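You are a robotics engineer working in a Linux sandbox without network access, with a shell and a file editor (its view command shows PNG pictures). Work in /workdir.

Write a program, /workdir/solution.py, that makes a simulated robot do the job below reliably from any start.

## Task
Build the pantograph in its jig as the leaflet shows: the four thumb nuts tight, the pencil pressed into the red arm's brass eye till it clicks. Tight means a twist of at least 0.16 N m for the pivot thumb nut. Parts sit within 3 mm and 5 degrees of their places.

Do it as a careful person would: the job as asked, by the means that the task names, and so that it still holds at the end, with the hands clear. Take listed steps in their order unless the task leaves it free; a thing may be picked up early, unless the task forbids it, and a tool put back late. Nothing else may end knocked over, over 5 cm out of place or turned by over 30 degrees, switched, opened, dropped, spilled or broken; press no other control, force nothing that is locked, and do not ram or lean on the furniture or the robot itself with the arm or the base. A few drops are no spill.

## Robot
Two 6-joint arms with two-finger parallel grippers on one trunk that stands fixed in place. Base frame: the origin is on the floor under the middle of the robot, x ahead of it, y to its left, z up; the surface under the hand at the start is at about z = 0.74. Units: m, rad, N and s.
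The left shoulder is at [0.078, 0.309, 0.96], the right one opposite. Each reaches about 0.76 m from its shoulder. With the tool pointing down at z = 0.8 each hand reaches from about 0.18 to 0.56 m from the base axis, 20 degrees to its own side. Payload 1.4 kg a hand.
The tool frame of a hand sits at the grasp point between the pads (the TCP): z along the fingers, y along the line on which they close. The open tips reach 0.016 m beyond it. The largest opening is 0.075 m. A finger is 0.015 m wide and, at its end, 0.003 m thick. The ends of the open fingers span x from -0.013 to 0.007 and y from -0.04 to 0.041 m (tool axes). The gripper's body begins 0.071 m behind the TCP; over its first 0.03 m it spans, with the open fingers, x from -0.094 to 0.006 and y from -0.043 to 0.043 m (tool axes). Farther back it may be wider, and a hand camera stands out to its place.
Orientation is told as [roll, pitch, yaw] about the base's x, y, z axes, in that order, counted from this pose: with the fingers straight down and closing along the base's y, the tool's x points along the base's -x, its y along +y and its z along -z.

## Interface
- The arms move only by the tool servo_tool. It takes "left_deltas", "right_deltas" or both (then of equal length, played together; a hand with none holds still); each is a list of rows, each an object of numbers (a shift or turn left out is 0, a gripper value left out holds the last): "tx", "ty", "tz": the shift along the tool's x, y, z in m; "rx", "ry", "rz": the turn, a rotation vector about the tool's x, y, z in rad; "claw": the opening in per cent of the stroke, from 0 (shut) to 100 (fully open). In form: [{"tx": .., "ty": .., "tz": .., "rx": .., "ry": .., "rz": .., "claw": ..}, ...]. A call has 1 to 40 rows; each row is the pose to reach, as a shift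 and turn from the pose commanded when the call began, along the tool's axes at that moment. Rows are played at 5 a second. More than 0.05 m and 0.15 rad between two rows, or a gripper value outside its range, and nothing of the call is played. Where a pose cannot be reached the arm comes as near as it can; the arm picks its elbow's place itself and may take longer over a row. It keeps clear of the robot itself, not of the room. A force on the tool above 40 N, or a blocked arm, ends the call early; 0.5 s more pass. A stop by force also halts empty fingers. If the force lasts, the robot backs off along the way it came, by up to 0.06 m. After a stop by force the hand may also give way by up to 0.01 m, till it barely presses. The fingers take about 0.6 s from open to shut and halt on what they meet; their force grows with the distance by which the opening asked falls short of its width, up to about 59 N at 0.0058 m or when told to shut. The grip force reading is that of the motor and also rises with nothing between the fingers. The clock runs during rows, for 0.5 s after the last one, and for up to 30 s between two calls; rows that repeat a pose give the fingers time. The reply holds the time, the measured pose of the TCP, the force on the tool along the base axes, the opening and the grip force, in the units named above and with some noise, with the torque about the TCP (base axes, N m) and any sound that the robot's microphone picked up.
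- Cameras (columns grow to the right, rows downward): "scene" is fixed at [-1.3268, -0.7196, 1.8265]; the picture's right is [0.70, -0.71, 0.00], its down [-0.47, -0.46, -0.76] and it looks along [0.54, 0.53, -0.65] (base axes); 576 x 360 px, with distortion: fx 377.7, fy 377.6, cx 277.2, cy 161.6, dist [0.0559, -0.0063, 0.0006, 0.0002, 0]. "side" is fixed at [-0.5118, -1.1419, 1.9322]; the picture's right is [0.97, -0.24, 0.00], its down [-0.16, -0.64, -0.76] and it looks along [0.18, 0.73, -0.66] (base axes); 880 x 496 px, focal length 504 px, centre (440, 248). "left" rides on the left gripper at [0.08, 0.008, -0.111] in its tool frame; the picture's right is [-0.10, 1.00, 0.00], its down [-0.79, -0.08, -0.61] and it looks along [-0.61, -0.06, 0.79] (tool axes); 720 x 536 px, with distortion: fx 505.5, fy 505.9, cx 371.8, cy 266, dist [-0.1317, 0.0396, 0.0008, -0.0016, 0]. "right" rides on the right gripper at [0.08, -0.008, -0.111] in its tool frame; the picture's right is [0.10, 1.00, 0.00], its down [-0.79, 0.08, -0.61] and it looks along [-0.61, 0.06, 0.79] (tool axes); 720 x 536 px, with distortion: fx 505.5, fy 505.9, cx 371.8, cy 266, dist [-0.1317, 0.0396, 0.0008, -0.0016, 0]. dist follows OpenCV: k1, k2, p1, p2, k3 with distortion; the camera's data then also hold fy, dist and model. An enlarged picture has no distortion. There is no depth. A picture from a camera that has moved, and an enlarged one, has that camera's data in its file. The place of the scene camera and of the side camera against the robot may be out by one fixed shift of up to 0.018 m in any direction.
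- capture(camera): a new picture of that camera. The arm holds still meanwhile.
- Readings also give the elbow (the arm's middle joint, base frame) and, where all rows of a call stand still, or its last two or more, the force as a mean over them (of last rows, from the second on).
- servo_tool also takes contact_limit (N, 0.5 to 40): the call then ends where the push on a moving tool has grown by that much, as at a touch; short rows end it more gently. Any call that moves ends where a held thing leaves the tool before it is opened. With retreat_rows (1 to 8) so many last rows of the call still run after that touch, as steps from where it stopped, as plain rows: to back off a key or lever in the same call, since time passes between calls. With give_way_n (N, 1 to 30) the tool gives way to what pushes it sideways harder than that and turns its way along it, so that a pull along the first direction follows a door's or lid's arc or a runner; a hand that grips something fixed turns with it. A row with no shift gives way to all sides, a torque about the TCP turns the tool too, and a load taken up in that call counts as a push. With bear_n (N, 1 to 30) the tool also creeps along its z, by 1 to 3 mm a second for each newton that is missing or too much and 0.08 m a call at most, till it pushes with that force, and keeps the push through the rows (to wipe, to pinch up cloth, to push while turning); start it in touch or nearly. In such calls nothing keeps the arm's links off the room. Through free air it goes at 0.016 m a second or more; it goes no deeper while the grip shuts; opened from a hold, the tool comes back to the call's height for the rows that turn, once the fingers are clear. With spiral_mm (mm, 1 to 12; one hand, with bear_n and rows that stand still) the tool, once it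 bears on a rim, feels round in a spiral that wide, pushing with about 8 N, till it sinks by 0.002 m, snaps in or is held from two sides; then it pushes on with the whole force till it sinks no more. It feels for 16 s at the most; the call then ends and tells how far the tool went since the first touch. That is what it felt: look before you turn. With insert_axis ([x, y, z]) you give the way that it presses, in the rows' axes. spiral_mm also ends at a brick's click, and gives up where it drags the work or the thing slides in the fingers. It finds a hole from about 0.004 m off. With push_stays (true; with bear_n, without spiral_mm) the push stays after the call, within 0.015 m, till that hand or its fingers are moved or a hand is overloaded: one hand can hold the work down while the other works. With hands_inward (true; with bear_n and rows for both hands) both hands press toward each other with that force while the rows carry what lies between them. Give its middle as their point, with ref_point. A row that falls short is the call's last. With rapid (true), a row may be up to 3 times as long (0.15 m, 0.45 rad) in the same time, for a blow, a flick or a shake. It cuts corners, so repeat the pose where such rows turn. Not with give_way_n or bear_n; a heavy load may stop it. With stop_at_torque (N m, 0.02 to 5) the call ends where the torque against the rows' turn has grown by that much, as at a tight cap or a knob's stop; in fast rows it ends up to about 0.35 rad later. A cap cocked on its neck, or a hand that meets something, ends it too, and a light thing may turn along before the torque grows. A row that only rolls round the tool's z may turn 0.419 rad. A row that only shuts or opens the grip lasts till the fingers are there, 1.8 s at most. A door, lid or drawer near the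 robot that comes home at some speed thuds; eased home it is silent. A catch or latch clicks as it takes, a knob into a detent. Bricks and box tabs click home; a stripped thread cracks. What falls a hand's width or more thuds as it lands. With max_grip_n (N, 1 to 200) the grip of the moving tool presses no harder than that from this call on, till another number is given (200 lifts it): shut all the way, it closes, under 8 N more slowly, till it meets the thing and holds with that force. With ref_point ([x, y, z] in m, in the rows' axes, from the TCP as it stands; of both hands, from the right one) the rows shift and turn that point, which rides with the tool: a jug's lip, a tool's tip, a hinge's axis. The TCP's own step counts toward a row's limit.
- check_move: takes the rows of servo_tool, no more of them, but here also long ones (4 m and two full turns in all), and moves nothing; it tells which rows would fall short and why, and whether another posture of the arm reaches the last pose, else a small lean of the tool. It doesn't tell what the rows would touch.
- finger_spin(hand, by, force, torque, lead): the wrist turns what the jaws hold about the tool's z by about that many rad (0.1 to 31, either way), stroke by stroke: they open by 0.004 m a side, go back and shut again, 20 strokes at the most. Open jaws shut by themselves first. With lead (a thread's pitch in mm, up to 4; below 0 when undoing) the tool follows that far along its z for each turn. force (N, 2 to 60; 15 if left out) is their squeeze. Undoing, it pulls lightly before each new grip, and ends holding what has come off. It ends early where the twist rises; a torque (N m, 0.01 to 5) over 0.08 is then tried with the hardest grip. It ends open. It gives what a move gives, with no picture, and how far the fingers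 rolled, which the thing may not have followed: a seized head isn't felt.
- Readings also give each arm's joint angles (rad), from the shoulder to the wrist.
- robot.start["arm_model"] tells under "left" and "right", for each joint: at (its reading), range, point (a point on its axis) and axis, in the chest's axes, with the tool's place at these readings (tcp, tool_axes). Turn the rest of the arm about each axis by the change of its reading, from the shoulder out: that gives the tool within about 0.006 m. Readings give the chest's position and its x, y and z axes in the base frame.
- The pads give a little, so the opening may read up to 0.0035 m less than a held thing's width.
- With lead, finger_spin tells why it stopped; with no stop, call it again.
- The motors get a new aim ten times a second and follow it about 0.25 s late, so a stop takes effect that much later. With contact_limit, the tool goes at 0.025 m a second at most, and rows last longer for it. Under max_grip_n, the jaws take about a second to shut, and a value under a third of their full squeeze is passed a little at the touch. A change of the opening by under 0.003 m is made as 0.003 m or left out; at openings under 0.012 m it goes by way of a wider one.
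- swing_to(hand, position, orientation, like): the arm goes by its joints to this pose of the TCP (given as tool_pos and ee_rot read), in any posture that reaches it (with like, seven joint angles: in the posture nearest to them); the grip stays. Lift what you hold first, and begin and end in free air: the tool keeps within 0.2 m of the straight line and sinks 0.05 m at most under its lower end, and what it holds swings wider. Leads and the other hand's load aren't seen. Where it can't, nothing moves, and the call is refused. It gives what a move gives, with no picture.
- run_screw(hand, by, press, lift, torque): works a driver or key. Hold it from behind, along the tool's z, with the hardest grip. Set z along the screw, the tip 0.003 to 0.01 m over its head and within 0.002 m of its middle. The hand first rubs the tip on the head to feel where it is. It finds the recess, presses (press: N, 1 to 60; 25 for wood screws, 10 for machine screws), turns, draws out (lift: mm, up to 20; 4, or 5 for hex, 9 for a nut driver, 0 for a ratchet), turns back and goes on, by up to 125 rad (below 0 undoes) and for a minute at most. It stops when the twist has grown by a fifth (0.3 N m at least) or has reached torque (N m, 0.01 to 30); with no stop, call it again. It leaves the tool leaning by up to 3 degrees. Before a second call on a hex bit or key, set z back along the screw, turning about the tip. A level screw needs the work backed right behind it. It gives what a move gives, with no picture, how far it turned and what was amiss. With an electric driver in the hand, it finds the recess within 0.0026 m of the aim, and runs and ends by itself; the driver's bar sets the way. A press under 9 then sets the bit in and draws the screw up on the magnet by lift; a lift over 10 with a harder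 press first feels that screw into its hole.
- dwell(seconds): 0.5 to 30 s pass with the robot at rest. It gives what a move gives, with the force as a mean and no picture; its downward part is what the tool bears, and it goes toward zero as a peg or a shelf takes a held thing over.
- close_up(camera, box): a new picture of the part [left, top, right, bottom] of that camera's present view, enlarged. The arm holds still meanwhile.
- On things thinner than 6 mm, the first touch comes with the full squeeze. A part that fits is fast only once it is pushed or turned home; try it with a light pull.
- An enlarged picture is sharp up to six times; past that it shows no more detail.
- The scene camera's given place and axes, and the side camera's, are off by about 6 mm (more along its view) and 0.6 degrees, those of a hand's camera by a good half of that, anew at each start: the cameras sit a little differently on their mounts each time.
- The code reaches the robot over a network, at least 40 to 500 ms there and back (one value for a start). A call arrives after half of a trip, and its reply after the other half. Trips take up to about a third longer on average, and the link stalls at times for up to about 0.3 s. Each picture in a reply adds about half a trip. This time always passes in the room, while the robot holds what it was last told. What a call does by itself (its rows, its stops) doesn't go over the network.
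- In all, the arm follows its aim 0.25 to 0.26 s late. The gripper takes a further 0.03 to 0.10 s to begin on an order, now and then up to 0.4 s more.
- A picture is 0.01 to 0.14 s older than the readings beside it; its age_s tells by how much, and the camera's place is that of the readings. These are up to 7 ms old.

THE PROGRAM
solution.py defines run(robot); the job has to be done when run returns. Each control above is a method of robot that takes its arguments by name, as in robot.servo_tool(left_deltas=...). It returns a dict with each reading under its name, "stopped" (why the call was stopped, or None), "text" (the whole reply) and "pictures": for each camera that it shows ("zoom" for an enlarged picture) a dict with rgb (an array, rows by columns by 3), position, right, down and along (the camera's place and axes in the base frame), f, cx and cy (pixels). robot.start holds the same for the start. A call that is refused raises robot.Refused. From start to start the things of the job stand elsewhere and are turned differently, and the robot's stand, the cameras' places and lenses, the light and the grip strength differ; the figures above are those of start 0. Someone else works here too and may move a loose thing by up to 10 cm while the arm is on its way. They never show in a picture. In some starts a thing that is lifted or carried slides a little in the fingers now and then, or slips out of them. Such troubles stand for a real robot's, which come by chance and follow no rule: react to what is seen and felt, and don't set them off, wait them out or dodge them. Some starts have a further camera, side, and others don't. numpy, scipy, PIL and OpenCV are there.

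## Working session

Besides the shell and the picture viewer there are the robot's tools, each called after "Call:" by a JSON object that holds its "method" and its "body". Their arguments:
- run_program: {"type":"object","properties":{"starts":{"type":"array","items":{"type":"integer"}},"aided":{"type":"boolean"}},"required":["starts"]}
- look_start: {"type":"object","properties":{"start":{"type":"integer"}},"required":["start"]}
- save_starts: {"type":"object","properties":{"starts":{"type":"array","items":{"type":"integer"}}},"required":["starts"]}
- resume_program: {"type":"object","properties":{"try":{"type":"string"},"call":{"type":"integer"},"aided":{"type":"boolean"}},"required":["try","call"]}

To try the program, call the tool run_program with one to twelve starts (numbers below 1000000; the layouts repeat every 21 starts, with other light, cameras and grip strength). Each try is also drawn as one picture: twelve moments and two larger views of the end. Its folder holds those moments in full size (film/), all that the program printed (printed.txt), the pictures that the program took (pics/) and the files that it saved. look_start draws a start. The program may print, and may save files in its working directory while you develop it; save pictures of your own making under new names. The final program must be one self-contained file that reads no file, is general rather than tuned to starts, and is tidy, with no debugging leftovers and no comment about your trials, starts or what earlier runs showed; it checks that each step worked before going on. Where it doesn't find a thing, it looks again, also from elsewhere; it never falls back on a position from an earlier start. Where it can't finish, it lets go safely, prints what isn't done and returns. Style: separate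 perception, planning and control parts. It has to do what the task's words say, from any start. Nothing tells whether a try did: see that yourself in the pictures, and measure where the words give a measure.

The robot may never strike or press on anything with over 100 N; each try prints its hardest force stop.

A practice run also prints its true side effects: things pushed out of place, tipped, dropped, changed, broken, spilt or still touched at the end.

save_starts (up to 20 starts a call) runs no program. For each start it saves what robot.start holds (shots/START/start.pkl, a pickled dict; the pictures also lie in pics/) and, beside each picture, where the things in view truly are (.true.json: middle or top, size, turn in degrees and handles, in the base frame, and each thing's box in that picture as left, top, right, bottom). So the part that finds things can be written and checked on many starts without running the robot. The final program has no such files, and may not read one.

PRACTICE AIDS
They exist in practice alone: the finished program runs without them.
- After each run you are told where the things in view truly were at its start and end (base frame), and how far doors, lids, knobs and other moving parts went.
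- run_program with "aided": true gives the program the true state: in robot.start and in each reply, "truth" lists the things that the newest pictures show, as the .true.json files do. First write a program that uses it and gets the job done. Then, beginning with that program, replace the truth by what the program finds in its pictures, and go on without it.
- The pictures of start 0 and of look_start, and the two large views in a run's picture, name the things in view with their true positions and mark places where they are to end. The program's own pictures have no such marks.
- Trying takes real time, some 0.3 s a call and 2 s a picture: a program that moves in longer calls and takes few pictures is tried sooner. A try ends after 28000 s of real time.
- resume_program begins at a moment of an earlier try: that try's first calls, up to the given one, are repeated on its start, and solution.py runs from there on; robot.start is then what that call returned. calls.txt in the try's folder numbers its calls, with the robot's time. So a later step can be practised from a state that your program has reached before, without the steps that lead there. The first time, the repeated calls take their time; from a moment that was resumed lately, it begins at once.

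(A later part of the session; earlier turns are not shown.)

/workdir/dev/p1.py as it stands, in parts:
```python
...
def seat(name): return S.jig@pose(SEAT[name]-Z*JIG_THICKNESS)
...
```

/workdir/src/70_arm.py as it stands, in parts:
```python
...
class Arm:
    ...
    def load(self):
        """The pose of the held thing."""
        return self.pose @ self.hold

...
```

```bash
cd /workdir; grep -v '^\[ck' runs/043_start0/printed.txt | cut -c1-260 | sed 's/; the commanded pose is now the measured one//'
```

```text
[17 30s] survey
[69 158s] prepared [360.1  -7.1 760. ] yaw 4 tilt 0.0 [('pencil i', np.float64(0.7), 43, -43), ('anchor b', np.float64(0.63), 34, -42), ('tracer p', np.float64(0.68), 44, -31), ('thumb nu', np.float64(0.7), 36, -30), ('pivot po', np.float64(0.75), 70, -34), ('
[69 158s] STEP far
[73 169s]  pick pivot post 0.8 right final 3.2 0.006  [ 697 -340  791] L34 y1 -> [571   6 795] L35 y49
[77 176s]   measure pivot post 0.71 77 [-0.8  1.4 -0.5] [ 700.4 -338.6  739.3] yaw 46 tilt 0.5
[84 187s]   hold 0.77 77 [-1.7 -0.3  0.2] [-1.  -1.4 -0.4] 0.0043
[87 189s]   hold 0.58 79 [-2.  -0.6 -0.2] [-1.1 -0.2 -0. ] 0.0043
[93 199s]   work [223.4   7.7  -9.4] tilt 0.2 [1.6, 1.2, 2.1] 
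[97 202s]   seated pivot post 0.94 53 [ 0.2  0.5 -0.8]
[97 202s] STEP left
[101 215s]  pick pivot post 0.73 left final 3.3 0.018  [625  60 775] L40 y-30 -> [455  91 779] L41 y4
[105 222s]   measure pivot post 0.72 83 [ 1.  -3.7 -0.5] [629.5  53.8 739.2] yaw 59 tilt 1.6
[114 233s]   hold 0.52 81 [ 2.4 -0.1  3.5] [ -0.3 -12.8   0.8] 0.0167
[117 236s]   hold 0.55 83 [ 0.8 -0.1  1.9] [-0.3 -1.6  0.5] 0.0167
[120 246s]   work [116.   81.2  -9.3] tilt 0.2 [0.4, -0.4, 7.7] 
[124 248s]   seated pivot post 0.95 64 [-0.6 -0.7  0.4]
[124 248s] STEP right
[128 260s]  pick pivot post 0.63 right final 2.1 0.018  [473 -89 788] L0 y35 -> [472 -89 780] L0 y4
[132 264s]   measure pivot post 0.38 72 [ 2.3  3.9 -2.9] [476.6 -83.9 749.1] yaw 35 tilt 3.3
right: the pivot post is not where it was
[132 264s] REGROUP [('right', None, 0.0304)]
[133 266s] STEP right
[133 266s] seek [474.4 -87.8 771. ]
[137 272s]  pick pivot post 0.63 right final 2.3 0.018  [471 -91 787] L20 y40 -> [470 -89 780] L20 y4
[141 277s]   measure pivot post 0.78 77 [2.1 2.2 0.3] [476.5 -86.1 752.3] yaw 35 tilt 5.3
[153 290s]   hold 0.66 77 [-0.3 -0.   0.6] [-0.4 -1.4  0.6] 0.017
[156 292s]   hold 0.65 77 [-1.1  0.   1.7] [-0.4 -0.5  0.6] 0.017
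[160 302s]   work [116.1 -82.2  -9.8] tilt 0.4 [0.9, 0.1, 2.7] 
[164 304s]   seated pivot post 0.92 63 [-0.2 -0.3  0.3]
[164 304s] STEP anchor
[166 310s]  pick anchor block 0.77 right final 3.0 0.032  [ 340 -418  776] L21 y-109 -> [346 168 780] L20 y94
[170 315s]   measure anchor block 0.95 118 [ 0.5 -1.7 -0.5] [ 338.7 -424.3  739.8] yaw 71 tilt 0.7
[179 332s]   hold 0.79 119 [ 0.4  0.1 -0.5] [ 0.1 -0.3  0.2] 0.0315
[182 334s]   hold 0.88 119 [-0.3  0.1 -0.6] [0.2 1.5 0.2] 0.0315
[185 342s]   work [ 15.8 195.5 -18.9] tilt 0.5 [2.7, 3.6, 11.4] 
[189 345s]   seated anchor block 0.87 87 [ 0.5  0.1 -0.7]
[189 345s] STEP tracer
[191 354s]  pick tracer post 0.73 right RELAY 8.2 0.018  [ 439 -314  759] L3 y-24 -> [ 478 -138  779] L0 y-86
[195 362s]   measure tracer post 0.64 81 [ 0.7  0.9 -2. ] [ 423.6 -305.4  747.2] yaw 131 tilt 90.3
[204 374s]   hold 0.78 81 [0.3 0.1 0.3] [-0.  -1.4  0.2] 0.0172
[205 377s]   work [ 106.1 -150.3    8.3] tilt 89.7 [-0.4, -0.5, 2.5] 
[209 382s]  pick tracer post 0.64 right final 4.3 0.006  [ 475 -166  780] L38 y-89 -> [361 -17 790] L48 y94
[213 387s]   measure tracer post 0.61 70 [-1.1  0.5 -1.9] [ 473.7 -121.1  765.7] yaw -42 tilt 87.4
[222 403s]   hold 0.61 85 [0.6 0.4 1.3] [1.9 5.  2. ] 0.0044
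[225 405s]   hold 0.69 85 [-0.4  0.3  1. ] [ 1.8 10.8  1.9] 0.0044
[228 414s]   work [ 8.5 10.2 -2.6] tilt 1.2 [-0.8, -2.6, 10.8] 
[232 417s]   hold 0.62 85 [0.4 0.  1.3] [2.  6.2 3.1] 0.0044
[236 426s]   work [-8.7 -9.7 -9.6] tilt 0.6 [-3.0, -2.0, 7.0] 
[240 429s]   seated tracer post 0.86 57 [ 0.1 -0.2 -0.2]
[240 429s] STEP yellow arm
[244 440s]  inspect: not seen anchor arm [423.8 297.4 759.1] True
[244 440s]  pick anchor arm 0.76 left final 3.5 0.018  [449 294 768] L28 y-8 -> [480  76 786] L28 y-36
[247 445s]   measure anchor arm 0.99 75 [-0.5  0.   0.6] [423.3 297.4 756.6] yaw 172 tilt 0.4
[255 455s]   hold 0.94 77 [-1.5 -0.1  0.4] [ 0.1 -0.1  0.2] 0.0168
[257 457s]   hold 0.97 77 [-1.6 -0.2  0.6] [ 0.  -0.1  0.2] 0.0168
[259 460s]   work [160.1  45.5  37.7] tilt 0.2 [-2.6, 1.8, 3.2] 
[264 466s]   seated anchor arm 0.95 58 [0.5 0.5 0.5]
[264 466s] STEP lower link
[266 470s]  pick link arm 0.87 left final 3.8 0.018  [397 341 768] L35 y-8 -> [390 -28 786] L35 y-36
[269 476s]   measure link arm 0.9 112 [ 2.2 -0.6 -0.6] [432.  336.2 755.1] yaw 172 tilt 0.1
[277 487s]   hold 0.86 112 [-0.5 -0.2  0. ] [ 0.  -0.2  0. ] 0.0168
[279 489s]   hold 0.81 112 [-0.7 -0.2  0.3] [-0.  -0.2  0. ] 0.0168
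[284 494s]   work [ 54.1 -45.1  37.2] tilt 0.4 [-0.7, 1.1, 2.6] 
[288 499s]   hold 0.82 112 [-0.7 -0.2  0.3] [-0.1 -0.5  0.1] 0.0168
[293 505s]   work [ 53.2 -45.4  37.6] tilt 0.6 [-1.5, 2.6, 2.6] 
[297 510s]   hold 0.83 112 [-0.7 -0.2  0.4] [-0.1 -0.6  0.1] 0.0168
[300 514s]   work [ 54.8 -45.3  37.4] tilt 0.2 [-0.7, 1.9, 1.8] 
[305 520s]   seated link arm 0.94 82 [-0.   0.4 -0.9]
[305 520s] STEP red arm
[307 526s]  pick pencil arm 0.9 left RELAY 10.7 0.018  [461 373 772] L20 y-8 -> [454   6 776] L20 y-16
[310 532s]   measure pencil arm 1.0 75 [-0.6  0.   0.8] [434.6 376.2 756.7] yaw 172 tilt 0.3
[319 545s]   hold 0.91 75 [-0.6 -0.1  0. ] [ 0.  -0.2  0.1] 0.0167
[320 548s]   work [69.2 15.6  5.7] tilt 0.3 [-0.6, 0.1, 5.7] 
[326 562s]  pick pencil arm 0.79 right final 4.1 0.018  [475   4 771] L19 y-15 -> [501 -62 796] L20 y45
[329 566s]   measure pencil arm 0.86 70 [-2.  -0.6  3.6] [435.8  13.8 759.6] yaw 165 tilt 1.2
[336 577s]   hold 0.94 71 [ 7.7  0.2 -0.7] [ 0.2 -1.6  0.4] 0.0167
[338 578s]   hold 0.93 71 [ 7.8  0.2 -0.9] [ 0.2 -1.6  0.4] 0.0167
[342 583s]   work [160.  -45.4  35.6] tilt 0.4 [-2.9, -0.4, 1.3] 
[347 589s]   seated pencil arm 0.98 44 [-0.2  0.1  0.4]
[347 589s] STEP upper link
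[351 597s]  pick link arm 0.79 left final 3.2 0.018  [412 420 769] L10 y-8 -> [389  22 793] L10 y45
[354 601s]   measure link arm 0.89 83 [-0.   0.4 -1.5] [440.7 416.2 754.4] yaw 172 tilt 0.4
[360 611s]   hold 0.75 77 [ 0.3 -0.2  1. ] [ 0.   1.1 -0. ] 0.0168
[362 613s]   hold 0.81 77 [ 0.7 -0.1  1.1] [-0.1  0.6  0. ] 0.0168
[365 617s]   work [52.5 45.6 35.5] tilt 0.2 [-0.3, 0.3, 2.7] 
[369 621s]   hold 0.75 76 [ 0.8 -0.1  0.9] [-0.2  0.4  0. ] 0.0168
[374 627s]   work [53.1 45.6 35.9] tilt 0.0 [-1.9, 0.6, 3.1] 
[379 633s]   seated link arm 0.81 101 [ 0.1 -0.2 -0.4]
[379 633s] STEP far nut
[383 644s]  pick thumb nut 0.76 right final 2.6 0.026  [ 648 -272  759] L28 y-3 -> [570   7 805] L28 y34
[387 649s]   measure thumb nut 0.79 81 [-1.1 -0.1 -0.5] [ 651.6 -272.9  739.5] yaw -4 tilt 0.6
[394 659s]   hold 0.93 83 [-0.3  0.1  0.5] [-0.  -0.8  0. ] 0.0243
[397 660s]   hold 0.94 83 [-0.4  0.1  0.7] [-0.1 -0.6  0.1] 0.0243
[400 665s]   work [213.9  -0.5  30.9] tilt 0.7 [-3.6, -2.1, 2.8] 
[404 668s]   seated thumb nut 0.73 81 [-0.  -0.1  6. ]
[404 668s]  strokes ('right', array([ 41.,  86., -17.]))
[493 931s]   twists [0.09, 0.08, 0.06, 0.09, 0.06, 0.13, 0.09, 0.09, 0.07, 0.06, 0.05, 0.09, 0.08, 0.05, 0.04, 0.07, 0.07, 0.05, 0.04, 0.08, 0.07, 0.49, 0.48]
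[495 931s]   seated thumb nut 0.8 83 [-0.2 -0.8 -0.1]
[495 931s] STEP left nut
[497 936s]  pick thumb nut 0.76 right final 2.5 0.026  [ 358 -299  758] L20 y-42 -> [457  88 805] L20 y49
[501 943s]   measure thumb nut 0.81 77 [-0.3 -0.7 -0.6] [ 360.3 -302.3  739.4] yaw 3 tilt 0.6
[508 954s]   hold 0.89 79 [-1.   0.  -0.2] [-0.3 -1.   0.1] 0.0247
[511 956s]   hold 0.91 80 [-1.3  0.   0.2] [-0.5 -1.1  0.2] 0.0247
[521 966s]   work [105.8  88.4  36.5] tilt 0.3 [-0.5, -1.3, 5.4] 
[525 970s]   hold 0.89 80 [-1.3  0.   0.2] [-0.5 -1.   0.2] 0.0247
[530 976s]   work [106.   88.5  36.3] tilt 0.2 [-3.0, -3.3, 4.1] 
[534 980s]   hold 0.88 80 [-1.4  0.   0.3] [-0.5 -1.   0.2] 0.0247
[538 986s]   work [106.8  88.2  36.2] tilt 0.1 [-2.5, -1.9, 4.4] 
[542 989s]   hold 0.94 80 [-1.3  0.   0.3] [-0.5 -1.   0.2] 0.0247
[550 998s]   work [106.   90.1  36.8] tilt 1.0 [0.9, 0.8, 6.5] 
[554 1001s]   hold 0.91 80 [-1.3  0.   0.3] [-0.5 -0.9  0.2] 0.0245
[561 1010s]   work [106.5  89.8  30.3] tilt 0.5 [-2.6, -2.5, 2.6] 
[565 1013s]   seated thumb nut 0.71 77 [-0.  -0.6  6. ]
[565 1013s]  strokes ('left', array([ 10.,  20., -83.]))
[629 1257s]   twists [0.06, 0.06, 0.09, 0.06, 0.05, 0.07, 0.07, 0.06, 0.08, 0.09, 0.06, 0.11, 0.09, 0.07, 0.05, 0.05, 0.05, 0.08, 0.09, 0.08, 0.09, 0.52, 0.35]
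[631 1257s]   seated thumb nut 0.8 74 [-0.2  0.2  0.2]
[631 1257s] STEP right nut
[637 1273s]  pick thumb nut 0.8 right final 2.6 0.026  [ 653 -212  759] L28 y-0 -> [470 -91 805] L28 y34
[641 1277s]   measure thumb nut 0.77 81 [-0.7 -0.6 -0.5] [ 657.  -212.6  739.6] yaw -0 tilt 0.7
[648 1286s]   hold 0.99 83 [-1.5  0.1 -0.7] [-0.1 -0.8  0. ] 0.0247
[651 1288s]   hold 0.94 83 [-1.6  0.1 -0.6] [-0.1 -0.7  0.1] 0.0247
[655 1293s]   work [106.5 -90.3  31.7] tilt 0.7 [-0.8, -1.1, 3.2] 
[659 1296s]   seated thumb nut 0.71 79 [-0.3 -0.2  5.8]
[659 1296s]  strokes ('right', array([ 20.,  80., -23.]))
right nut: the right arm was stopped: stopped in row 16 (right hand): the held thing left the tool
[715 1527s] REGROUP [('right', None, 0.0121)]
[716 1529s] STEP right nut
[718 1529s]   seated thumb nut 0.9 21 [-0.  -0.2 -0.1]
[718 1529s]  strokes ('right', array([ 20., 100.,  -3.]))
right nut: the right arm was stopped: stopped in row 16 (right hand): the held thing left the tool
[728 1548s] REGROUP [('right', None, 0.0121)]
[729 1550s] STEP tracer nut
[731 1553s]  pick thumb nut 0.73 right final 2.3 0.026  [ 299 -150  760] L11 y28 -> [360  -7 806] L10 y34
[735 1556s]   measure thumb nut 0.68 74 [-0.6 -0.9  2.1] [ 298.3 -151.4  742.1] yaw 2 tilt 1.3
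[743 1566s]   hold 0.89 73 [0.7 0.  1.2] [-0.  -0.8 -0. ] 0.0243
[746 1568s]   hold 0.86 73 [0.8 0.  1.2] [-0.1 -1.1 -0. ] 0.0243
[749 1573s]   work [ 0.  -0.8 32.6] tilt 0.5 [-4.1, -4.1, 3.8] 
[753 1576s]   seated thumb nut 0.69 74 [-0.8 -0.6  9.7]
tracer nut: the thumb nut does not sit in its place
[753 1576s] REGROUP [('right', None, 0.0382)]
[754 1578s] STEP tracer nut
[756 1581s]  inspect: not seen thumb nut [360.1  -7.1 804.9] True
[756 1581s]  pick thumb nut 0.58 right final 2.0 0.026  [359  -8 815] L0 y49 -> [359  -8 805] L0 y49
[760 1585s]   measure thumb nut 0.71 73 [-1.6 -1.6  0.1] [358.5  -8.7 795.7] yaw 5 tilt 0.9
[767 1593s]   hold 0.89 74 [-0.7  0.1  3.2] [ 0.1 -0.1 -0. ] 0.0247
[770 1594s]   hold 0.88 74 [-0.8  0.1  3.3] [ 0.2 -0.2  0. ] 0.0247
[780 1605s]   work [ 1.1  0.8 44.7] tilt 0.2 [-2.0, -1.5, 9.3] 
[784 1608s]   hold 0.88 74 [-0.9  0.1  3.5] [ 0.3 -0.4  0. ] 0.0247
[793 1618s]   work [ 1.7  1.4 44.7] tilt 0.7 [-1.8, -0.6, 8.1] 
[797 1622s]   hold 0.85 74 [-0.8  0.1  3.3] [ 0.3 -0.1 -0. ] 0.0247
[807 1633s]   work [ 0.6  0.  44.5] tilt 0.2 [-2.9, -2.0, 8.7] 
[811 1636s]   hold 0.81 74 [-0.8  0.1  3.4] [ 0.4  0.3 -0. ] 0.0247
[821 1647s]   work [-1.6 -0.6 39.5] tilt 0.1 [-1.7, -2.0, 7.2] 
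[825 1650s]   hold 0.88 74 [-0.8  0.1  3.3] [ 0.4  0.2 -0. ] 0.0247
[835 1661s]   work [ 1.2  2.1 45. ] tilt 0.3 [-2.4, -1.8, 8.6] 
[839 1664s]   hold 0.86 74 [-0.7  0.1  3.1] [ 0.3 -0.1 -0. ] 0.0247
[849 1675s]   work [ 1.  -0.8 44.7] tilt 0.2 [-2.8, -2.1, 9.2] 
[853 1678s]   hold 0.86 74 [-0.9  0.1  3.4] [ 0.3  0.3 -0. ] 0.0247
[863 1689s]   work [ 0.2  0.1 44.5] tilt 0.4 [-2.1, -2.5, 8.7] 
[867 1693s]   hold 0.84 74 [-0.8  0.1  3.4] [ 0.3  0.4 -0. ] 0.0247
[872 1699s]   work [-1.2 -1.5 39.3] tilt 0.3 [-2.2, -2.1, 7.1] 
tracer nut: the thumb nut does not go over its studs
[873 1701s] REGROUP [('right', 'thumb nut', 0.0247)]
[877 1705s]   hold 0.81 74 [-0.7  0.1  3.2] [ 0.3 -0.1  0. ] 0.0247
[878 1708s]   work [ 24.8 -74.9   7.7] tilt 0.2 [0.3, -1.0, 5.4] 
[880 1712s] STEP right nut
[882 1712s]   seated thumb nut 0.8 65 [-0.1 -0.3  6.2]
[882 1712s]  strokes ('right', array([ 20., 123.,  20.]))
right nut: the right arm was stopped: stopped in row 14 (right hand): the held thing left the tool
[892 1731s] REGROUP [('right', None, 0.0121)]
[893 1733s] STEP right nut
[895 1733s]   seated thumb nut 0.6 30 [ 0.9 -1.5  2.4]
[898 1736s]   seated thumb nut 0.68 74 [ 1.  -1.6  3.3]
[898 1736s]  strokes ('right', array([ 20., 123.,  20.]))
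right nut: the right arm was stopped: stopped in row 13 (right hand): the held thing left the tool
[908 1755s] REGROUP [('right', None, 0.0121)]
[909 1757s] STEP tracer nut
[911 1760s]  pick thumb nut 0.73 right final 2.1 0.026  [390 -81 778] L9 y47 -> [358  -9 804] L10 y34
[915 1765s]   measure thumb nut 0.72 75 [-0.8 -0.3  0.6] [391.1 -78.9 760.6] yaw 2 tilt 0.7
[922 1773s]   hold 0.91 75 [-0.9  0.  -1.1] [-0.3 -0.7  0. ] 0.0247
[925 1774s]   hold 0.92 75 [-0.9  0.1 -1.1] [-0.4 -0.6  0.1] 0.0247
[933 1783s]   work [ 2.5  1.9 44.7] tilt 0.6 [-1.6, -3.2, 9.0] 
[937 1787s]   hold 0.92 75 [-0.8  0.  -1.4] [-0.6 -0.4  0.1] 0.0247
[943 1794s]   work [ 1.8  2.5 44.5] tilt 0.6 [-3.0, -1.7, 9.5] 
[947 1797s]   hold 0.92 75 [-0.9  0.  -1.2] [-0.6 -0.4  0.1] 0.0247
[953 1804s]   work [ 3.1  1.4 44.5] tilt 0.9 [-2.7, -2.4, 9.9] 
[957 1808s]   hold 0.93 75 [-0.8 -0.  -1.3] [-0.7 -0.4  0.1] 0.0247
[962 1814s]   work [ 0.5  1.9 44.2] tilt 0.6 [-3.5, -2.9, 9.4] 
[966 1817s]   hold 0.95 75 [-0.8 -0.  -1.3] [-0.8 -0.5  0.1] 0.0247
[976 1828s]   work [-0.7 -0.5 39.5] tilt 0.3 [-1.5, -1.5, 6.1] 
[980 1831s]   hold 0.92 75 [-0.7 -0.  -1.4] [-0.9 -0.7  0.2] 0.0247
[990 1842s]   work [ 1.4 -0.4 44.6] tilt 0.2 [-3.2, -2.1, 9.4] 
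[994 1845s]   hold 0.91 75 [-0.7 -0.  -1.5] [-0.9 -0.7  0.2] 0.0247
[1002 1854s]   work [ 3.   2.2 44.3] tilt 0.4 [-1.5, -1.6, 10.1] 
[1006 1858s]   hold 0.89 75 [-0.8 -0.  -1.3] [-0.9 -1.   0.1] 0.0247
[1016 1869s]   work [-0.7 -0.7 39.3] tilt 0.5 [-0.3, -0.2, 7.1] 
tracer nut: the thumb nut does not go over its studs
[1017 1871s] REGROUP [('right', 'thumb nut', 0.0247)]
[1021 1874s]   hold 0.88 75 [-1.   0.  -0.9] [-0.8 -0.9  0.1] 0.0247
[1022 1878s]   work [107.4  -1.3   8. ] tilt 1.3 [1.8, -1.2, 6.1] 
[1024 1880s] STEP tracer nut
[1026 1882s]  pick thumb nut 0.8 right final 2.1 0.026  [466  -2 778] L9 y41 -> [359 -10 804] L10 y64
[1030 1886s]   measure thumb nut 0.84 75 [ 0.7 -0.3  0.9] [468.6  -0.1 760.9] yaw -4 tilt 0.8
[1038 1896s]   hold 0.96 75 [-0.8  0.1 -0.6] [-0.1 -0.7  0. ] 0.0247
[1041 1897s]   hold 0.92 75 [-0.8  0.  -0.5] [-0.3 -0.5  0. ] 0.0247
[1045 1903s]   work [ 0.   0.1 39.4] tilt 0.2 [-2.1, -2.0, 6.3] 
[1049 1906s]   hold 0.93 75 [-0.8  0.  -0.6] [-0.3 -0.4  0.1] 0.0247
[1056 1914s]   work [-0.3 -0.5 31.7] tilt 0.7 [0.2, -0.5, 3.9] 
[1060 1917s]   seated thumb nut 0.74 74 [-0.5 -0.4  6.7]
[1060 1917s]  strokes ('left', array([   0.,    3., -100.]))
tracer nut: the left arm was stopped: stopped in row 14 (left hand): the held thing left the tool
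RESULT 2176s {'right': 1, 'right nut': 4, 'tracer nut': 4} undone ['right nut', 'tracer nut', 'pencil']
```

```bash
cd /workdir; cat > dev/lg.py <<'EOF'
import pickle,sys,numpy as np
run,a,b=sys.argv[1],int(sys.argv[2]),int(sys.argv[3])
only=sys.argv[4] if len(sys.argv)>4 else None
for n,name,kw,r in pickle.load(open(f'/workdir/runs/{run}/log.pkl','rb')):
    if a<=n<=b:
        if name in('capture','close_up'):
            if not only: print(n,name,kw.get('camera'))
            continue
        if only and only not in kw: continue
        h=kw.get('hand') or ('left' if 'left_deltas' in kw else 'right'); rows=kw.get(h+'_deltas',[])
        print(n,f"{r['clock']:.0f}",name[:5],h[0],len(rows),'claw',rows and rows[-1].get('claw') is not None and round(rows[-1]['claw']*.75),'p',np.round(np.array(r[h+'_tool_pos'])*1000,1).tolist(),'r',np.round(np.degrees(r[h+'_ee_rot'])).astype(int).tolist(),'F',r[h+'_contact_force'],'T',r[h+'_ft_torque'],'o',r[h+'_opening'],r[h+'_finger_force'],r.get('heard') or '',(r['stopped'] or '')[:70])
EOF
python dev/lg.py 043_start0 659 730 max_grip_n; python dev/lg.py 043_start0 710 728
```

```text
666 1312 servo r 16 claw 0 p [446.3, -107.9, 808.9] r [0, -19, -26] F [-4.0, -2.0, 1.7] T [0.02, 0.02, 0.06] o 0.0245 34.4  
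668 1322 servo r 17 claw 0 p [446.8, -109.5, 808.6] r [0, -19, -26] F [-3.2, -3.0, 2.6] T [-0.01, 0.0, 0.04] o 0.0248 34.8  
671 1332 servo r 16 claw 0 p [445.4, -107.6, 809.4] r [0, -18, -26] F [-3.0, -2.6, 3.4] T [0.03, 0.0, 0.06] o 0.0247 34.4  
673 1341 servo r 17 claw 0 p [446.8, -108.6, 806.5] r [0, -19, -26] F [-2.9, -2.6, 1.1] T [0.01, -0.04, 0.06] o 0.0245 34.8  
675 1351 servo r 17 claw 0 p [446.7, -108.6, 806.0] r [0, -19, -26] F [-3.3, -3.3, 2.3] T [0.03, 0.0, 0.03] o 0.0248 34.9  
677 1360 servo r 17 claw 0 p [446.8, -109.0, 805.9] r [0, -19, -26] F [-3.3, -2.7, 2.3] T [0.01, -0.01, 0.09] o 0.0245 34.6  
679 1370 servo r 17 claw 0 p [446.5, -108.2, 804.5] r [0, -18, -26] F [-3.2, -2.0, 1.3] T [0.04, -0.04, 0.09] o 0.0248 35.1  
681 1379 servo r 17 claw 0 p [446.4, -108.8, 806.1] r [0, -19, -26] F [-3.3, -2.1, 2.1] T [0.01, -0.01, 0.05] o 0.0247 35.5  
683 1389 servo r 17 claw 0 p [446.3, -108.3, 804.8] r [0, -19, -26] F [-4.5, -2.6, 0.9] T [0.02, 0.01, 0.03] o 0.0247 34.4  
685 1398 servo r 17 claw 0 p [446.9, -109.6, 806.0] r [0, -19, -26] F [-4.0, -2.5, 1.9] T [-0.02, -0.02, 0.06] o 0.0248 35.0  
687 1408 servo r 17 claw 0 p [446.5, -109.4, 805.9] r [0, -19, -26] F [-3.4, -2.7, 2.0] T [0.0, -0.03, 0.06] o 0.0245 34.8  
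689 1417 servo r 17 claw 0 p [446.4, -108.6, 804.1] r [0, -19, -26] F [-2.9, -2.7, 1.8] T [0.07, 0.01, 0.06] o 0.0248 34.6  
691 1426 servo r 17 claw 0 p [446.9, -109.2, 805.1] r [0, -19, -26] F [-3.0, -1.9, 2.0] T [0.0, -0.03, 0.07] o 0.0247 34.6  
693 1436 servo r 17 claw 0 p [447.1, -109.0, 804.7] r [0, -19, -26] F [-3.3, -3.0, 2.0] T [-0.01, -0.01, 0.08] o 0.0247 34.4  
695 1446 servo r 17 claw 0 p [447.2, -108.6, 804.5] r [0, -19, -26] F [-3.4, -3.0, 1.7] T [-0.02, 0.01, 0.05] o 0.0248 35.1  
697 1455 servo r 17 claw 0 p [446.7, -108.5, 803.5] r [0, -19, -26] F [-2.7, -2.8, 2.2] T [-0.02, 0.0, 0.07] o 0.0245 34.9  
699 1464 servo r 17 claw 0 p [446.3, -108.8, 803.9] r [0, -19, -26] F [-3.6, -2.5, 3.7] T [0.04, 0.01, 0.1] o 0.0248 35.6  
701 1474 servo r 17 claw 0 p [446.7, -109.5, 804.7] r [0, -19, -26] F [-3.1, -2.7, 2.2] T [-0.01, -0.01, 0.04] o 0.0247 34.6  
703 1484 servo r 17 claw 0 p [446.8, -108.5, 802.9] r [0, -19, -26] F [-3.0, -2.5, 2.1] T [0.02, -0.05, 0.05] o 0.0248 34.9  
705 1493 servo r 17 claw 0 p [446.6, -108.6, 803.0] r [0, -19, -26] F [-3.5, -2.8, 1.0] T [0.01, -0.01, 0.04] o 0.0247 35.3  
708 1503 servo r 16 claw 0 p [444.8, -107.5, 805.1] r [0, -18, -26] F [-3.0, -3.5, 2.9] T [0.17, 0.02, 0.12] o 0.0247 34.7  
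710 1513 servo r 17 claw 0 p [451.3, -110.5, 804.9] r [0, -19, -24] F [-1.6, -3.3, 2.4] T [0.13, 0.18, 0.55] o 0.0245 31.9  
712 1523 servo r 17 claw 0 p [464.5, -115.9, 808.1] r [1, -23, -25] F [-0.2, 0.1, 0.4] T [-0.02, 0.04, -0.03] o 0.0 44.9  stopped in row 16 (right hand): the held thing left the tool; the comm
725 1544 servo r 17 claw 0 p [463.6, -107.7, 809.0] r [1, -23, -2] F [-0.2, -2.8, 0.2] T [0.03, -0.02, 0.05] o 0.0 1.1  stopped in row 16 (right hand): the held thing left the tool; the comm
710 1513 servo r 17 claw 0 p [451.3, -110.5, 804.9] r [0, -19, -24] F [-1.6, -3.3, 2.4] T [0.13, 0.18, 0.55] o 0.0245 31.9  
711 1518 servo r 20 claw 38 p [450.8, -112.4, 805.5] r [1, -21, 76] F [-1.0, 0.8, 0.9] T [-0.05, -0.04, -0.07] o 0.0384 0.2  
712 1523 servo r 17 claw 0 p [464.5, -115.9, 808.1] r [1, -23, -25] F [-0.2, 0.1, 0.4] T [-0.02, 0.04, -0.03] o 0.0 44.9  stopped in row 16 (right hand): the held thing left the tool; the comm
713 1524 servo r 1 claw 12 p [464.7, -116.3, 808.2] r [1, -23, -25] F [-0.2, 1.0, 0.8] T [-0.02, -0.04, -0.03] o 0.0121 0.2  
714 1526 servo r 7 claw False p [460.6, -118.3, 860.1] r [-1, -22, -24] F [0.3, 0.4, -1.4] T [0.02, -0.03, -0.03] o 0.0121 0.0  
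715 1527 swing r 0 claw [] p [459.4, -120.2, 859.7] r [-1, -21, -24] F [0.8, 0.7, -0.1] T [0.0, 0.05, 0.0] o 0.0121 0.0  
716 1529 servo r 6 claw 24 p [459.5, -121.1, 903.9] r [-1, -21, -24] F [-0.8, 0.4, -2.6] T [-0.01, -0.05, -0.04] o 0.024 0.0  
717 capture right
718 close_up right
719 1532 servo r 7 claw 38 p [445.6, -110.2, 848.6] r [0, -19, -7] F [0.3, -0.3, 1.5] T [-0.04, 0.01, -0.02] o 0.0381 0.1  
720 1535 servo r 10 claw False p [447.7, -114.5, 830.5] r [1, -20, 44] F [-3.9, -0.4, 0.3] T [0.0, -0.04, -0.04] o 0.0381 0.0  
721 capture right
722 1538 servo r 8 claw False p [451.8, -114.1, 829.6] r [1, -21, 96] F [-4.6, -0.7, 0.4] T [-0.05, 0.01, -0.04] o 0.0381 0.1  
723 capture right
724 1539 servo r 5 claw 38 p [448.8, -112.5, 805.3] r [1, -21, 96] F [-0.7, -0.8, 0.5] T [0.0, 0.01, -0.02] o 0.0381 0.0  
725 1544 servo r 17 claw 0 p [463.6, -107.7, 809.0] r [1, -23, -2] F [-0.2, -2.8, 0.2] T [0.03, -0.02, 0.05] o 0.0 1.1  stopped in row 16 (right hand): the held thing left the tool; the comm
726 1545 servo r 1 claw 12 p [465.4, -108.3, 810.0] r [1, -23, -2] F [-0.1, 0.1, -0.3] T [-0.01, -0.02, -0.02] o 0.0121 0.0  
727 1547 servo r 7 claw False p [461.6, -110.5, 861.2] r [1, -22, -2] F [0.9, -0.1, -1.5] T [-0.02, -0.07, 0.01] o 0.0121 0.1  
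728 1548 swing r 0 claw [] p [460.1, -112.1, 860.6] r [0, -21, -2] F [1.0, 0.7, 0.1] T [-0.01, 0.02, -0.02] o 0.0121 0.2  
```

```bash
cd /workdir; grep -v '^\[ck' runs/043_start9/printed.txt | cut -c1-260 | sed 's/; the commanded pose is now the measured one//' | sed -n '/STEP far nut/,$p' | grep -v 'hold\|measure'; grep -h twists runs/043_start*/printed.txt | cut -c1-220
```

```text
[390 620s] STEP far nut
[394 630s]  pick thumb nut 0.79 right final 2.6 0.026  [ 348 -332  759] L28 y-29 -> [557 -32 805] L28 y28
[414 655s]   work [214.2  -0.4  31.4] tilt 0.7 [-2.1, -1.3, 4.3] 
[418 658s]   seated thumb nut 0.7 80 [-0.1 -0.4  6.1]
[418 658s]  strokes ('right', array([ 35.,  80., -23.]))
[506 916s]   twists [0.06, 0.06, 0.09, 0.09, 0.05, 0.1, 0.08, 0.08, 0.08, 0.07, 0.15, 0.08, 0.09, 0.1, 0.06, 0.1, 0.1, 0.06, 0.13, 0.06, 0.08, 0.36, 0.43]
[508 916s]   seated thumb nut 0.75 75 [-0.1 -0.5 -0.6]
[508 916s] STEP left nut
[510 922s]  pick thumb nut 0.77 right final 2.3 0.026  [ 484 -459  759] L19 y-11 -> [455  62 805] L20 y43
left nut: the right arm was stopped: stopped in row 5 (right hand): the held thing left the tool
[521 937s] REGROUP [('right', 'thumb nut', 0.0)]
[522 939s] seek [ 486.2 -459.5  740. ]
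[524 941s] STEP left nut
[526 945s]  pick thumb nut 0.74 right final 2.3 0.026  [ 485 -461  759] L19 y-35 -> [455  62 805] L20 y43
[546 972s]   work [107.7  90.3  31.5] tilt 0.9 [-1.8, -0.9, 3.8] 
[550 975s]   seated thumb nut 0.71 76 [-0.2 -0.2  5.6]
[550 975s]  strokes ('left', array([  0.,  20., -83.]))
left nut: the left arm was stopped: stopped in row 16 (left hand): the held thing left the tool
[648 1246s] REGROUP [('left', None, 0.012)]
[649 1248s] STEP right nut
[653 1258s]  pick thumb nut 0.74 right final 2.1 0.026  [ 295 -285  759] L1 y-32 -> [ 449 -116  805] L0 y28
[671 1280s]   work [106.8 -90.2  32.8] tilt 0.6 [-2.1, -1.3, 3.7] 
[675 1283s]   seated thumb nut 0.72 74 [-0.8 -0.2  7.6]
[675 1283s]  strokes ('right', array([  0.,  83., -20.]))
right nut: the right arm was stopped: stopped in row 15 (right hand): the held thing left the tool
[755 1531s] REGROUP [('right', None, 0.012)]
[756 1533s] STEP right nut
[758 1533s]   seated thumb nut 0.7 74 [-1.2  0.5  2.5]
[758 1533s]  strokes ('right', array([  0., 112.,   9.]))
right nut: the right arm was stopped: stopped in row 17 (right hand): the held thing left the tool
[768 1551s] REGROUP [('right', None, 0.012)]
[769 1553s] STEP tracer nut
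[771 1556s]  pick thumb nut 0.84 right final 2.2 0.026  [ 526 -282  758] L10 y59 -> [345 -24 804] L10 y58
[788 1578s]   work [ 0.5  0.6 32.2] tilt 0.2 [0.0, 0.4, 3.6] 
[792 1581s]   seated thumb nut 0.77 74 [-0.4 -0.5  6.5]
[792 1581s]  strokes ('right', array([  0., 103.,   0.]))
tracer nut: the right arm was stopped: stopped in row 15 (right hand): the held thing left the tool
[863 1829s] REGROUP [('right', None, 0.012)]
[864 1831s] STEP tracer nut
[866 1831s]   seated thumb nut 0.72 74 [-0.8 -0.5  2.6]
[866 1831s]  strokes ('left', array([   0.,    0., -103.]))
tracer nut: the left arm was stopped: stopped in row 17 (left hand): the held thing left the tool
[878 1860s] REGROUP [('left', None, 0.012)]
[879 1862s] STEP left nut
[881 1862s]   seated thumb nut 0.0 0 [0. 0. 0.]
[884 1867s]   seated thumb nut 0.7 74 [-0.5  0.2  0.7]
[884 1867s]  strokes ('left', array([  0.,  43., -60.]))
left nut: the left arm was stopped: stopped in row 17 (left hand): the held thing left the tool
[894 1886s] REGROUP [('left', None, 0.012)]
[895 1888s] STEP left nut
[897 1888s]   seated thumb nut 0.71 73 [-0.7  1.2  4.3]
[897 1888s]  strokes ('left', array([  0.,  60., -43.]))
left nut: the left arm was stopped: stopped in row 16 (left hand): the held thing left the tool
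[907 1907s] REGROUP [('left', None, 0.012)]
[908 1910s] STEP right nut
[910 1910s]   seated thumb nut 0.0 0 [0. 0. 0.]
[915 1920s]   seated thumb nut 0.76 75 [-0.7 -0.6  1.8]
[915 1920s]  strokes ('right', array([ 20.,  83., -20.]))
right nut: the nut does not come tight
[924 1939s] REGROUP [('right', None, 0.0378)]
[925 1941s] STEP right nut
[927 1941s]   seated thumb nut 0.7 74 [-0.1  0.1  0.4]
[927 1941s]  strokes ('right', array([ 20., 100.,  -3.]))
right nut: the right arm was stopped: stopped in row 17 (right hand): the held thing left the tool
[939 1970s] REGROUP [('right', None, 0.012)]
[940 1972s] STEP tracer nut
[942 1972s]   seated thumb nut 0.0 0 [0. 0. 0.]
[945 1976s]   seated thumb nut 0.69 74 [-1.8 -0.4  0.5]
[945 1976s]  strokes ('left', array([  0.,  20., -83.]))
tracer nut: the left arm was stopped: stopped in row 15 (left hand): the held thing left the tool
[957 2003s] REGROUP [('left', None, 0.012)]
[958 2005s] STEP tracer nut
[960 2005s]   seated thumb nut 0.66 74 [-0.2  1.   2.4]
[960 2005s]  strokes ('right', array([-10., 129.,  26.]))
[969 2029s]   twists [0.49]
tracer nut: the right arm was stopped: stopped in row 16 (right hand): the held thing left the tool
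RESULT 2059s {'far': 1, 'yellow arm': 1, 'left nut': 4, 'right nut': 4, 'tracer nut': 4} undone ['left nut', 'right nut', 'tracer nut', 'pencil']
[493 931s]   twists [0.09, 0.08, 0.06, 0.09, 0.06, 0.13, 0.09, 0.09, 0.07, 0.06, 0.05, 0.09, 0.08, 0.05, 0.04, 0.07, 0.07, 0.05, 0.04, 0.08, 0.07, 0.49, 0.48]
[629 1257s]   twists [0.06, 0.06, 0.09, 0.06, 0.05, 0.07, 0.07, 0.06, 0.08, 0.09, 0.06, 0.11, 0.09, 0.07, 0.05, 0.05, 0.05, 0.08, 0.09, 0.08, 0.09, 0.52, 0.35]
[790 1462s]   twists [0.09, 0.09, 0.07, 0.08, 0.07, 0.12, 0.11, 0.07, 0.08, 0.09, 0.07, 0.09, 0.07, 0.05, 0.08, 0.1, 0.08, 0.08, 0.09, 0.09, 0.13, 0.11, 0.11, 0.07, 0.07, 0.28, 0.46]
[885 1748s]   twists [0.07, 0.06, 0.08, 0.1, 0.07, 0.08, 0.06, 0.04, 0.07, 0.06, 0.07, 0.08, 0.05, 0.08, 0.05, 0.09, 0.01, 0.08, 0.09, 0.06, 0.1, 0.47, 0.33]
[931 1815s]   twists [0.1]
[1144 2074s]   twists [0.08]
[1221 2313s]   twists [0.08, 0.05, 0.08, 0.06, 0.06, 0.02, 0.03, 0.03, 0.1, 0.06, 0.06, 0.05, 0.07, 0.09, 0.09, 0.05, 0.08, 0.11, 0.04, 0.07, 0.1, 0.34, 0.43]
[1247 2356s]   twists [0.08]
[1258 2377s]   twists [0.1]
[1265 2385s]   twists [0.1]
[1288 2429s]   twists [0.22]
[587 1041s]   twists [0.05, 0.06, 0.07, 0.06, 0.08, 0.05, 0.08, 0.06, 0.04, 0.08, 0.08, 0.05, 0.05, 0.11, 0.04, 0.06, 0.05, 0.03, 0.07, 0.08, 0.08, 0.51, 0.41]
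[681 1311s]   twists [0.06, 0.06, 0.05, 0.07, 0.09, 0.08, 0.06, 0.04, 0.04, 0.06, 0.11, 0.08, 0.06, 0.08, 0.02, 0.07, 0.08, 0.06, 0.08, 0.07, 0.11, 0.62, 0.46]
[813 1628s]   twists [0.05, 0.05, 0.09, 0.05, 0.1, 0.06, 0.02, 0.1, 0.05, 0.04, 0.03, 0.09, 0.07, 0.04, 0.08, 0.05, 0.07, 0.05, 0.06, 0.07, 0.04, 0.51, 0.45]
[908 1898s]   twists [0.04, 0.08, 0.02, 0.06, 0.04, 0.05, 0.08, 0.07, 0.06, 0.07, 0.05, 0.09, 0.05, 0.02, 0.03, 0.04, 0.07, 0.07, 0.07, 0.01, 0.1, 0.48, 0.57]
[933 1965s]   twists [0.65, 0.7, 0.62, 0.6, 0.49]
[702 1374s]   twists [0.07, 0.07, 0.06, 0.04, 0.07, 0.07, 0.01, 0.12, 0.05, 0.09, 0.04, 0.07, 0.06, 0.06, 0.03, 0.03, 0.05, 0.08, 0.08, 0.09, 0.08, 0.52, 0.38]
[806 1684s]   twists [0.07, 0.09, 0.09, 0.07, 0.08, 0.12, 0.04, 0.09, 0.08, 0.09, 0.11, 0.07, 0.1, 0.07, 0.1, 0.05, 0.09, 0.07, 0.05, 0.07, 0.08, 0.57, 0.39]
[914 1997s]   twists [0.07, 0.06, 0.1, 0.05, 0.08, 0.1, 0.04, 0.07, 0.08, 0.09, 0.07, 0.09, 0.09, 0.06, 0.07, 0.07, 0.03, 0.05, 0.08, 0.07, 0.1, 0.42, 0.49]
[983 2191s]   twists [0.25, 0.2, 0.25, 0.22, 0.27, 0.27, 0.25, 0.35, 0.36, 0.29, 0.39, 0.36, 0.44, 0.45, 0.46, 0.48]
[1120 2506s]   twists [0.52, 0.56, 0.61, 0.65, 0.61]
[487 935s]   twists [0.07, 0.09, 0.08, 0.07, 0.06, 0.08, 0.09, 0.06, 0.08, 0.07, 0.09, 0.08, 0.07, 0.06, 0.09, 0.03, 0.08, 0.08, 0.06, 0.09, 0.08, 0.45, 0.37]
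[613 1257s]   twists [0.05, 0.02, 0.06, 0.06, 0.08, 0.08, 0.05, 0.06, 0.06, 0.04, 0.05, 0.06, 0.08, 0.01, 0.09, 0.03, 0.07, 0.04, 0.06, 0.07, 0.08, 0.2, 0.27, 0.3]
[735 1569s]   twists [0.05, 0.06, 0.07, 0.07, 0.03, 0.06, 0.02, 0.06, 0.11, 0.05, 0.08, 0.1, 0.06, 0.05, 0.02, 0.05, 0.03, 0.04, 0.1, 0.07, 0.08, 0.23, 0.26, 0.32]
[852 1871s]   twists [0.06, 0.02, 0.07, 0.07, 0.05, 0.03, 0.08, 0.06, 0.08, 0.08, 0.06, 0.06, 0.05, 0.05, 0.05, 0.04, 0.06, 0.02, 0.02, 0.03, 0.11, 0.57, 0.53]
[922 2091s]   twists [0.14, 0.15, 0.2, 0.18, 0.2, 0.22, 0.27, 0.31, 0.3, 0.26, 0.34, 0.36, 0.36, 0.43, 0.39, 0.43, 0.41, 0.44, 0.47]
[998 2332s]   twists [0.2, 0.23, 0.23, 0.3, 0.27, 0.3, 0.28, 0.33, 0.32, 0.3, 0.33, 0.36, 0.39, 0.4, 0.42, 0.47, 0.45, 0.48, 0.44, 0.45, 0.49, 0.48]
[583 978s]   twists [0.04, 0.06, 0.09, 0.07, 0.06, 0.08, 0.09, 0.07, 0.1, 0.08, 0.06, 0.11, 0.09, 0.12, 0.09, 0.09, 0.12, 0.06, 0.13, 0.11, 0.08, 0.1, 0.07, 0.16, 0.07, 0.09, 0.14, 0.05, 0.1, 0.08, 0.16, 0.51, 0.19, 0.42
[710 1296s]   twists [0.1, 0.05, 0.07, 0.08, 0.09, 0.08, 0.06, 0.08, 0.06, 0.09, 0.07, 0.07, 0.04, 0.05, 0.04, 0.04, 0.08, 0.11, 0.06, 0.07, 0.09, 0.3, 0.41]
[887 1658s]   twists [0.05, 0.06, 0.08, 0.02, 0.1, 0.08, 0.05, 0.1, 0.1, 0.07, 0.1, 0.05, 0.07, 0.05, 0.06, 0.01, 0.04, 0.07, 0.02, 0.11, 0.11, 0.32, 0.41]
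[506 916s]   twists [0.06, 0.06, 0.09, 0.09, 0.05, 0.1, 0.08, 0.08, 0.08, 0.07, 0.15, 0.08, 0.09, 0.1, 0.06, 0.1, 0.1, 0.06, 0.13, 0.06, 0.08, 0.36, 0.43]
[969 2029s]   twists [0.49]
```

```bash
cd /workdir; grep -v '^\[ck' runs/043_start7/printed.txt | cut -c1-200 | sed 's/; the commanded pose is now the measured one//' | sed -n '/STEP right nut/,$p' | grep -v 'hold\|measure'; python dev/lg.py 043_start7 845 925 max_grip_n | cut -c1-150
```

```text
[615 1257s] STEP right nut
[619 1268s]  pick thumb nut 0.74 right final 2.0 0.026  [ 338 -299  759] L1 y11 -> [ 468 -119  805] L0 y34
[642 1295s]   work [106.5 -90.5  31.4] tilt 0.7 [-2.9, -1.6, 4.6] 
[646 1298s]   seated thumb nut 0.7 74 [-1.2 -0.3  7.8]
[646 1298s]  strokes ('right', array([  0.,  86., -17.]))
[735 1569s]   twists [0.05, 0.06, 0.07, 0.07, 0.03, 0.06, 0.02, 0.06, 0.11, 0.05, 0.08, 0.1, 0.06, 0.05, 0.02, 0.05, 0.03, 0.04, 0.1, 0.07, 0.08, 0.23, 0.26, 0.32]
[737 1569s]   seated thumb nut 0.8 74 [-1.2  0.5  1.4]
[737 1569s] STEP tracer nut
[739 1574s]  pick thumb nut 0.7 right final 2.0 0.026  [ 339 -388  759] L1 y-2 -> [356 -37 805] L0 y49
[760 1599s]   work [-0.5 -0.8 31.7] tilt 0.8 [-2.7, -2.7, 3.0] 
[764 1602s]   seated thumb nut 0.7 74 [-0.2 -0.6  7.2]
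[764 1602s]  strokes ('left', array([   0.,    3., -100.]))
[852 1871s]   twists [0.06, 0.02, 0.07, 0.07, 0.05, 0.03, 0.08, 0.06, 0.08, 0.08, 0.06, 0.06, 0.05, 0.05, 0.05, 0.04, 0.06, 0.02, 0.02, 0.03, 0.11, 0.57, 0.53]
[854 1871s]   seated thumb nut 0.72 74 [0.7 1.1 2.1]
tracer nut: the nut is not down on the arms
[854 1871s] REGROUP [('left', None, 0.0384)]
[855 1874s] STEP tracer nut
[857 1874s]   seated thumb nut 0.69 74 [0.3 0.2 0.5]
[857 1874s]  strokes ('right', array([  0., 103.,   0.]))
[922 2091s]   twists [0.14, 0.15, 0.2, 0.18, 0.2, 0.22, 0.27, 0.31, 0.3, 0.26, 0.34, 0.36, 0.36, 0.43, 0.39, 0.43, 0.41, 0.44, 0.47]
[924 2091s]   seated thumb nut 0.76 74 [-1.1 -0.2  2.2]
tracer nut: the nut is not down on the arms
[924 2091s] REGROUP [('right', None, 0.0378)]
[925 2094s] STEP tracer nut
[927 2094s]   seated thumb nut 0.64 74 [-0.5 -0.2  1.7]
[927 2094s]  strokes ('right', array([  0., 120.,  17.]))
[998 2332s]   twists [0.2, 0.23, 0.23, 0.3, 0.27, 0.3, 0.28, 0.33, 0.32, 0.3, 0.33, 0.36, 0.39, 0.4, 0.42, 0.47, 0.45, 0.48, 0.44, 0.45, 0.49, 0.48]
[1000 2332s]   seated thumb nut 0.74 74 [-1.  -0.4  2. ]
[1000 2332s] STEP pencil
[1002 2337s]  pick pencil in stand 0.73 right final 2.0 0.008  [ 455 -461  816] L0 y-18 -> [ 366 -217  819] L0 y34
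[1022 2364s]   work [  -1.8 -180.4   22. ] tilt 0.9 [-0.4, 0.9, 1.1] 
[1030 2373s]   work [  -3.2 -181.4   20. ] tilt 1.3 [-1.7, -0.9, 0.3] 
[1032 2378s]   work [  -0.2 -179.3  -16. ] tilt 0.0 [-1.9, -1.4, 8.0] 
[1033 2380s]   work [  -0.2 -179.7  -16. ] tilt 0.0 [0.4, 0.3, 5.8] 
[1034 2382s]   work [  -0.4 -179.9  -16.5] tilt 0.0 [0.8, 1.0, 10.8] 
[1035 2384s]   work [  -0.7 -179.8  -17.3] tilt 0.1 [-1.3, 0.8, 12.7] 
[1036 2386s]   note heard: snap
[1036 2386s]   work [  -0.7 -180.   -18.2] tilt 0.0 [0.8, 0.1, 16.4] heard: snap
[1037 2387s]   work [  -1.4 -180.   -17.6] tilt 0.1 [0.7, 0.5, 4.3] 
RESULT 2396s {'tracer nut': 2} undone []
847 1858 servo l 17 claw 0 p [333.9, -26.8, 811.0] r [0, -4, -97] F [1.9, -5.0, 1.2] T [0.04, -0.03, 0.57] o 0.0246 39.2  
850 1868 servo l 17 claw 0 p [333.3, -28.5, 807.5] r [0, -4, -98] F [2.2, -3.4, 1.7] T [-0.04, -0.12, 0.53] o 0.0243 36.2  
851 1869 servo l 1 claw 38 p [333.4, -28.9, 806.7] r [0, -4, -101] F [3.0, -2.1, -1.3] T [0.03, 0.01, 0.02] o 0.0384 0.2  
866 1900 servo r 17 claw 0 p [344.6, -20.1, 806.7] r [-1, 1, -7] F [3.4, 1.2, 1.8] T [0.15, 0.02, 0.14] o 0.0246 35.8  
870 1911 servo r 17 claw 0 p [344.3, -20.6, 809.0] r [-1, 1, -6] F [3.6, 3.1, 1.7] T [0.01, 0.08, 0.15] o 0.0246 35.9  
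874 1922 servo r 17 claw 0 p [344.9, -20.3, 807.1] r [-1, 1, -7] F [3.1, 1.9, 1.7] T [0.09, -0.03, 0.2] o 0.0246 36.7  
877 1933 servo r 17 claw 0 p [345.2, -20.5, 808.8] r [-1, 1, -6] F [2.7, 1.4, 1.1] T [0.12, 0.05, 0.18] o 0.0246 37.8  
881 1944 servo r 17 claw 0 p [343.3, -20.5, 809.3] r [-1, 1, -6] F [1.5, 2.4, 1.6] T [0.1, 0.01, 0.2] o 0.0246 37.4  
885 1956 servo r 17 claw 0 p [344.2, -20.4, 807.7] r [-1, 1, -6] F [2.2, 2.8, 1.3] T [0.08, -0.04, 0.22] o 0.025 37.6  
888 1966 servo r 17 claw 0 p [344.9, -20.1, 806.4] r [-1, 1, -6] F [3.5, 1.1, 1.4] T [0.17, 0.03, 0.27] o 0.025 38.1  
890 1976 servo r 17 claw 0 p [344.3, -20.5, 805.9] r [-1, 1, -6] F [2.8, 1.8, 0.5] T [0.13, 0.0, 0.31] o 0.025 40.6  
893 1986 servo r 17 claw 0 p [344.4, -20.2, 807.3] r [-1, 1, -6] F [2.4, 1.8, 1.6] T [0.09, 0.01, 0.3] o 0.025 39.7  
897 1998 servo r 17 claw 0 p [344.2, -20.2, 808.6] r [0, 1, -6] F [4.0, 0.5, 0.7] T [0.06, 0.02, 0.26] o 0.025 38.6  
901 2009 servo r 17 claw 0 p [344.9, -20.1, 808.7] r [0, 1, -6] F [4.8, 2.5, 1.4] T [0.06, 0.04, 0.34] o 0.025 39.7  
904 2020 servo r 17 claw 0 p [345.0, -20.3, 807.2] r [0, 1, -5] F [3.0, 1.5, 1.5] T [0.09, 0.01, 0.36] o 0.025 39.8  
907 2030 servo r 17 claw 0 p [346.0, -20.4, 807.0] r [-1, 0, -5] F [4.1, 1.3, 0.9] T [0.18, 0.05, 0.36] o 0.025 39.5  
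909 2040 servo r 17 claw 0 p [345.0, -20.3, 806.8] r [-1, 0, -5] F [2.0, 2.9, 0.7] T [0.15, 0.04, 0.43] o 0.025 38.7  
911 2049 servo r 17 claw 0 p [345.8, -20.5, 805.8] r [-1, 0, -5] F [3.9, 3.0, 0.2] T [0.07, 0.08, 0.39] o 0.025 41.5  
913 2059 servo r 17 claw 0 p [345.1, -20.2, 807.0] r [-1, 0, -5] F [3.8, 1.9, 1.3] T [0.24, 0.02, 0.43] o 0.025 40.5  
916 2069 servo r 17 claw 0 p [345.6, -20.4, 807.0] r [-1, 0, -5] F [3.1, 2.0, 1.2] T [0.17, 0.04, 0.41] o 0.025 39.4  
918 2078 servo r 17 claw 0 p [346.2, -20.2, 807.6] r [-1, 0, -5] F [3.2, 2.7, 0.7] T [0.19, 0.04, 0.44] o 0.0246 40.5  
920 2088 servo r 17 claw 0 p [346.2, -20.4, 807.6] r [-1, 0, -5] F [3.7, 1.9, -0.2] T [0.17, 0.02, 0.47] o 0.0246 40.3  
921 2089 servo r 1 claw 38 p [343.8, -20.2, 805.5] r [-1, 1, -8] F [2.3, 2.9, -1.2] T [0.0, 0.05, 0.03] o 0.0378 0.0  
```

```bash
cd /workdir; ls runs/043_start7/o | tail -14 | tr '\n' ' '; python - <<'EOF'
import cv2,glob,numpy as np
fs=[f for f in sorted(glob.glob('runs/043_start7/o/*seat.jpg'))][-8:]
print(fs)
ims=[cv2.resize(cv2.imread(f),(480,360),interpolation=cv2.INTER_AREA) for f in fs]
cv2.imwrite('m1.png',np.vstack([np.hstack(ims[:4]),np.hstack(ims[4:])]))
EOF
```

```text
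0737_seat.jpg 0743_meas.jpg 0751_hold.jpg 0754_hold.jpg 0764_seat.jpg 0854_seat.jpg 0857_seat.jpg 0924_seat.jpg 0927_seat.jpg 1000_seat.jpg 1006_meas.jpg 1016_hold.jpg 1019_hold.jpg 1026_hold.jpg ['runs/043_start7/o/0646_seat.jpg', 'runs/043_start7/o/0737_seat.jpg', 'runs/043_start7/o/0764_seat.jpg', 'runs/043_start7/o/0854_seat.jpg', 'runs/043_start7/o/0857_seat.jpg', 'runs/043_start7/o/0924_seat.jpg', 'runs/043_start7/o/0927_seat.jpg', 'runs/043_start7/o/1000_seat.jpg']
```

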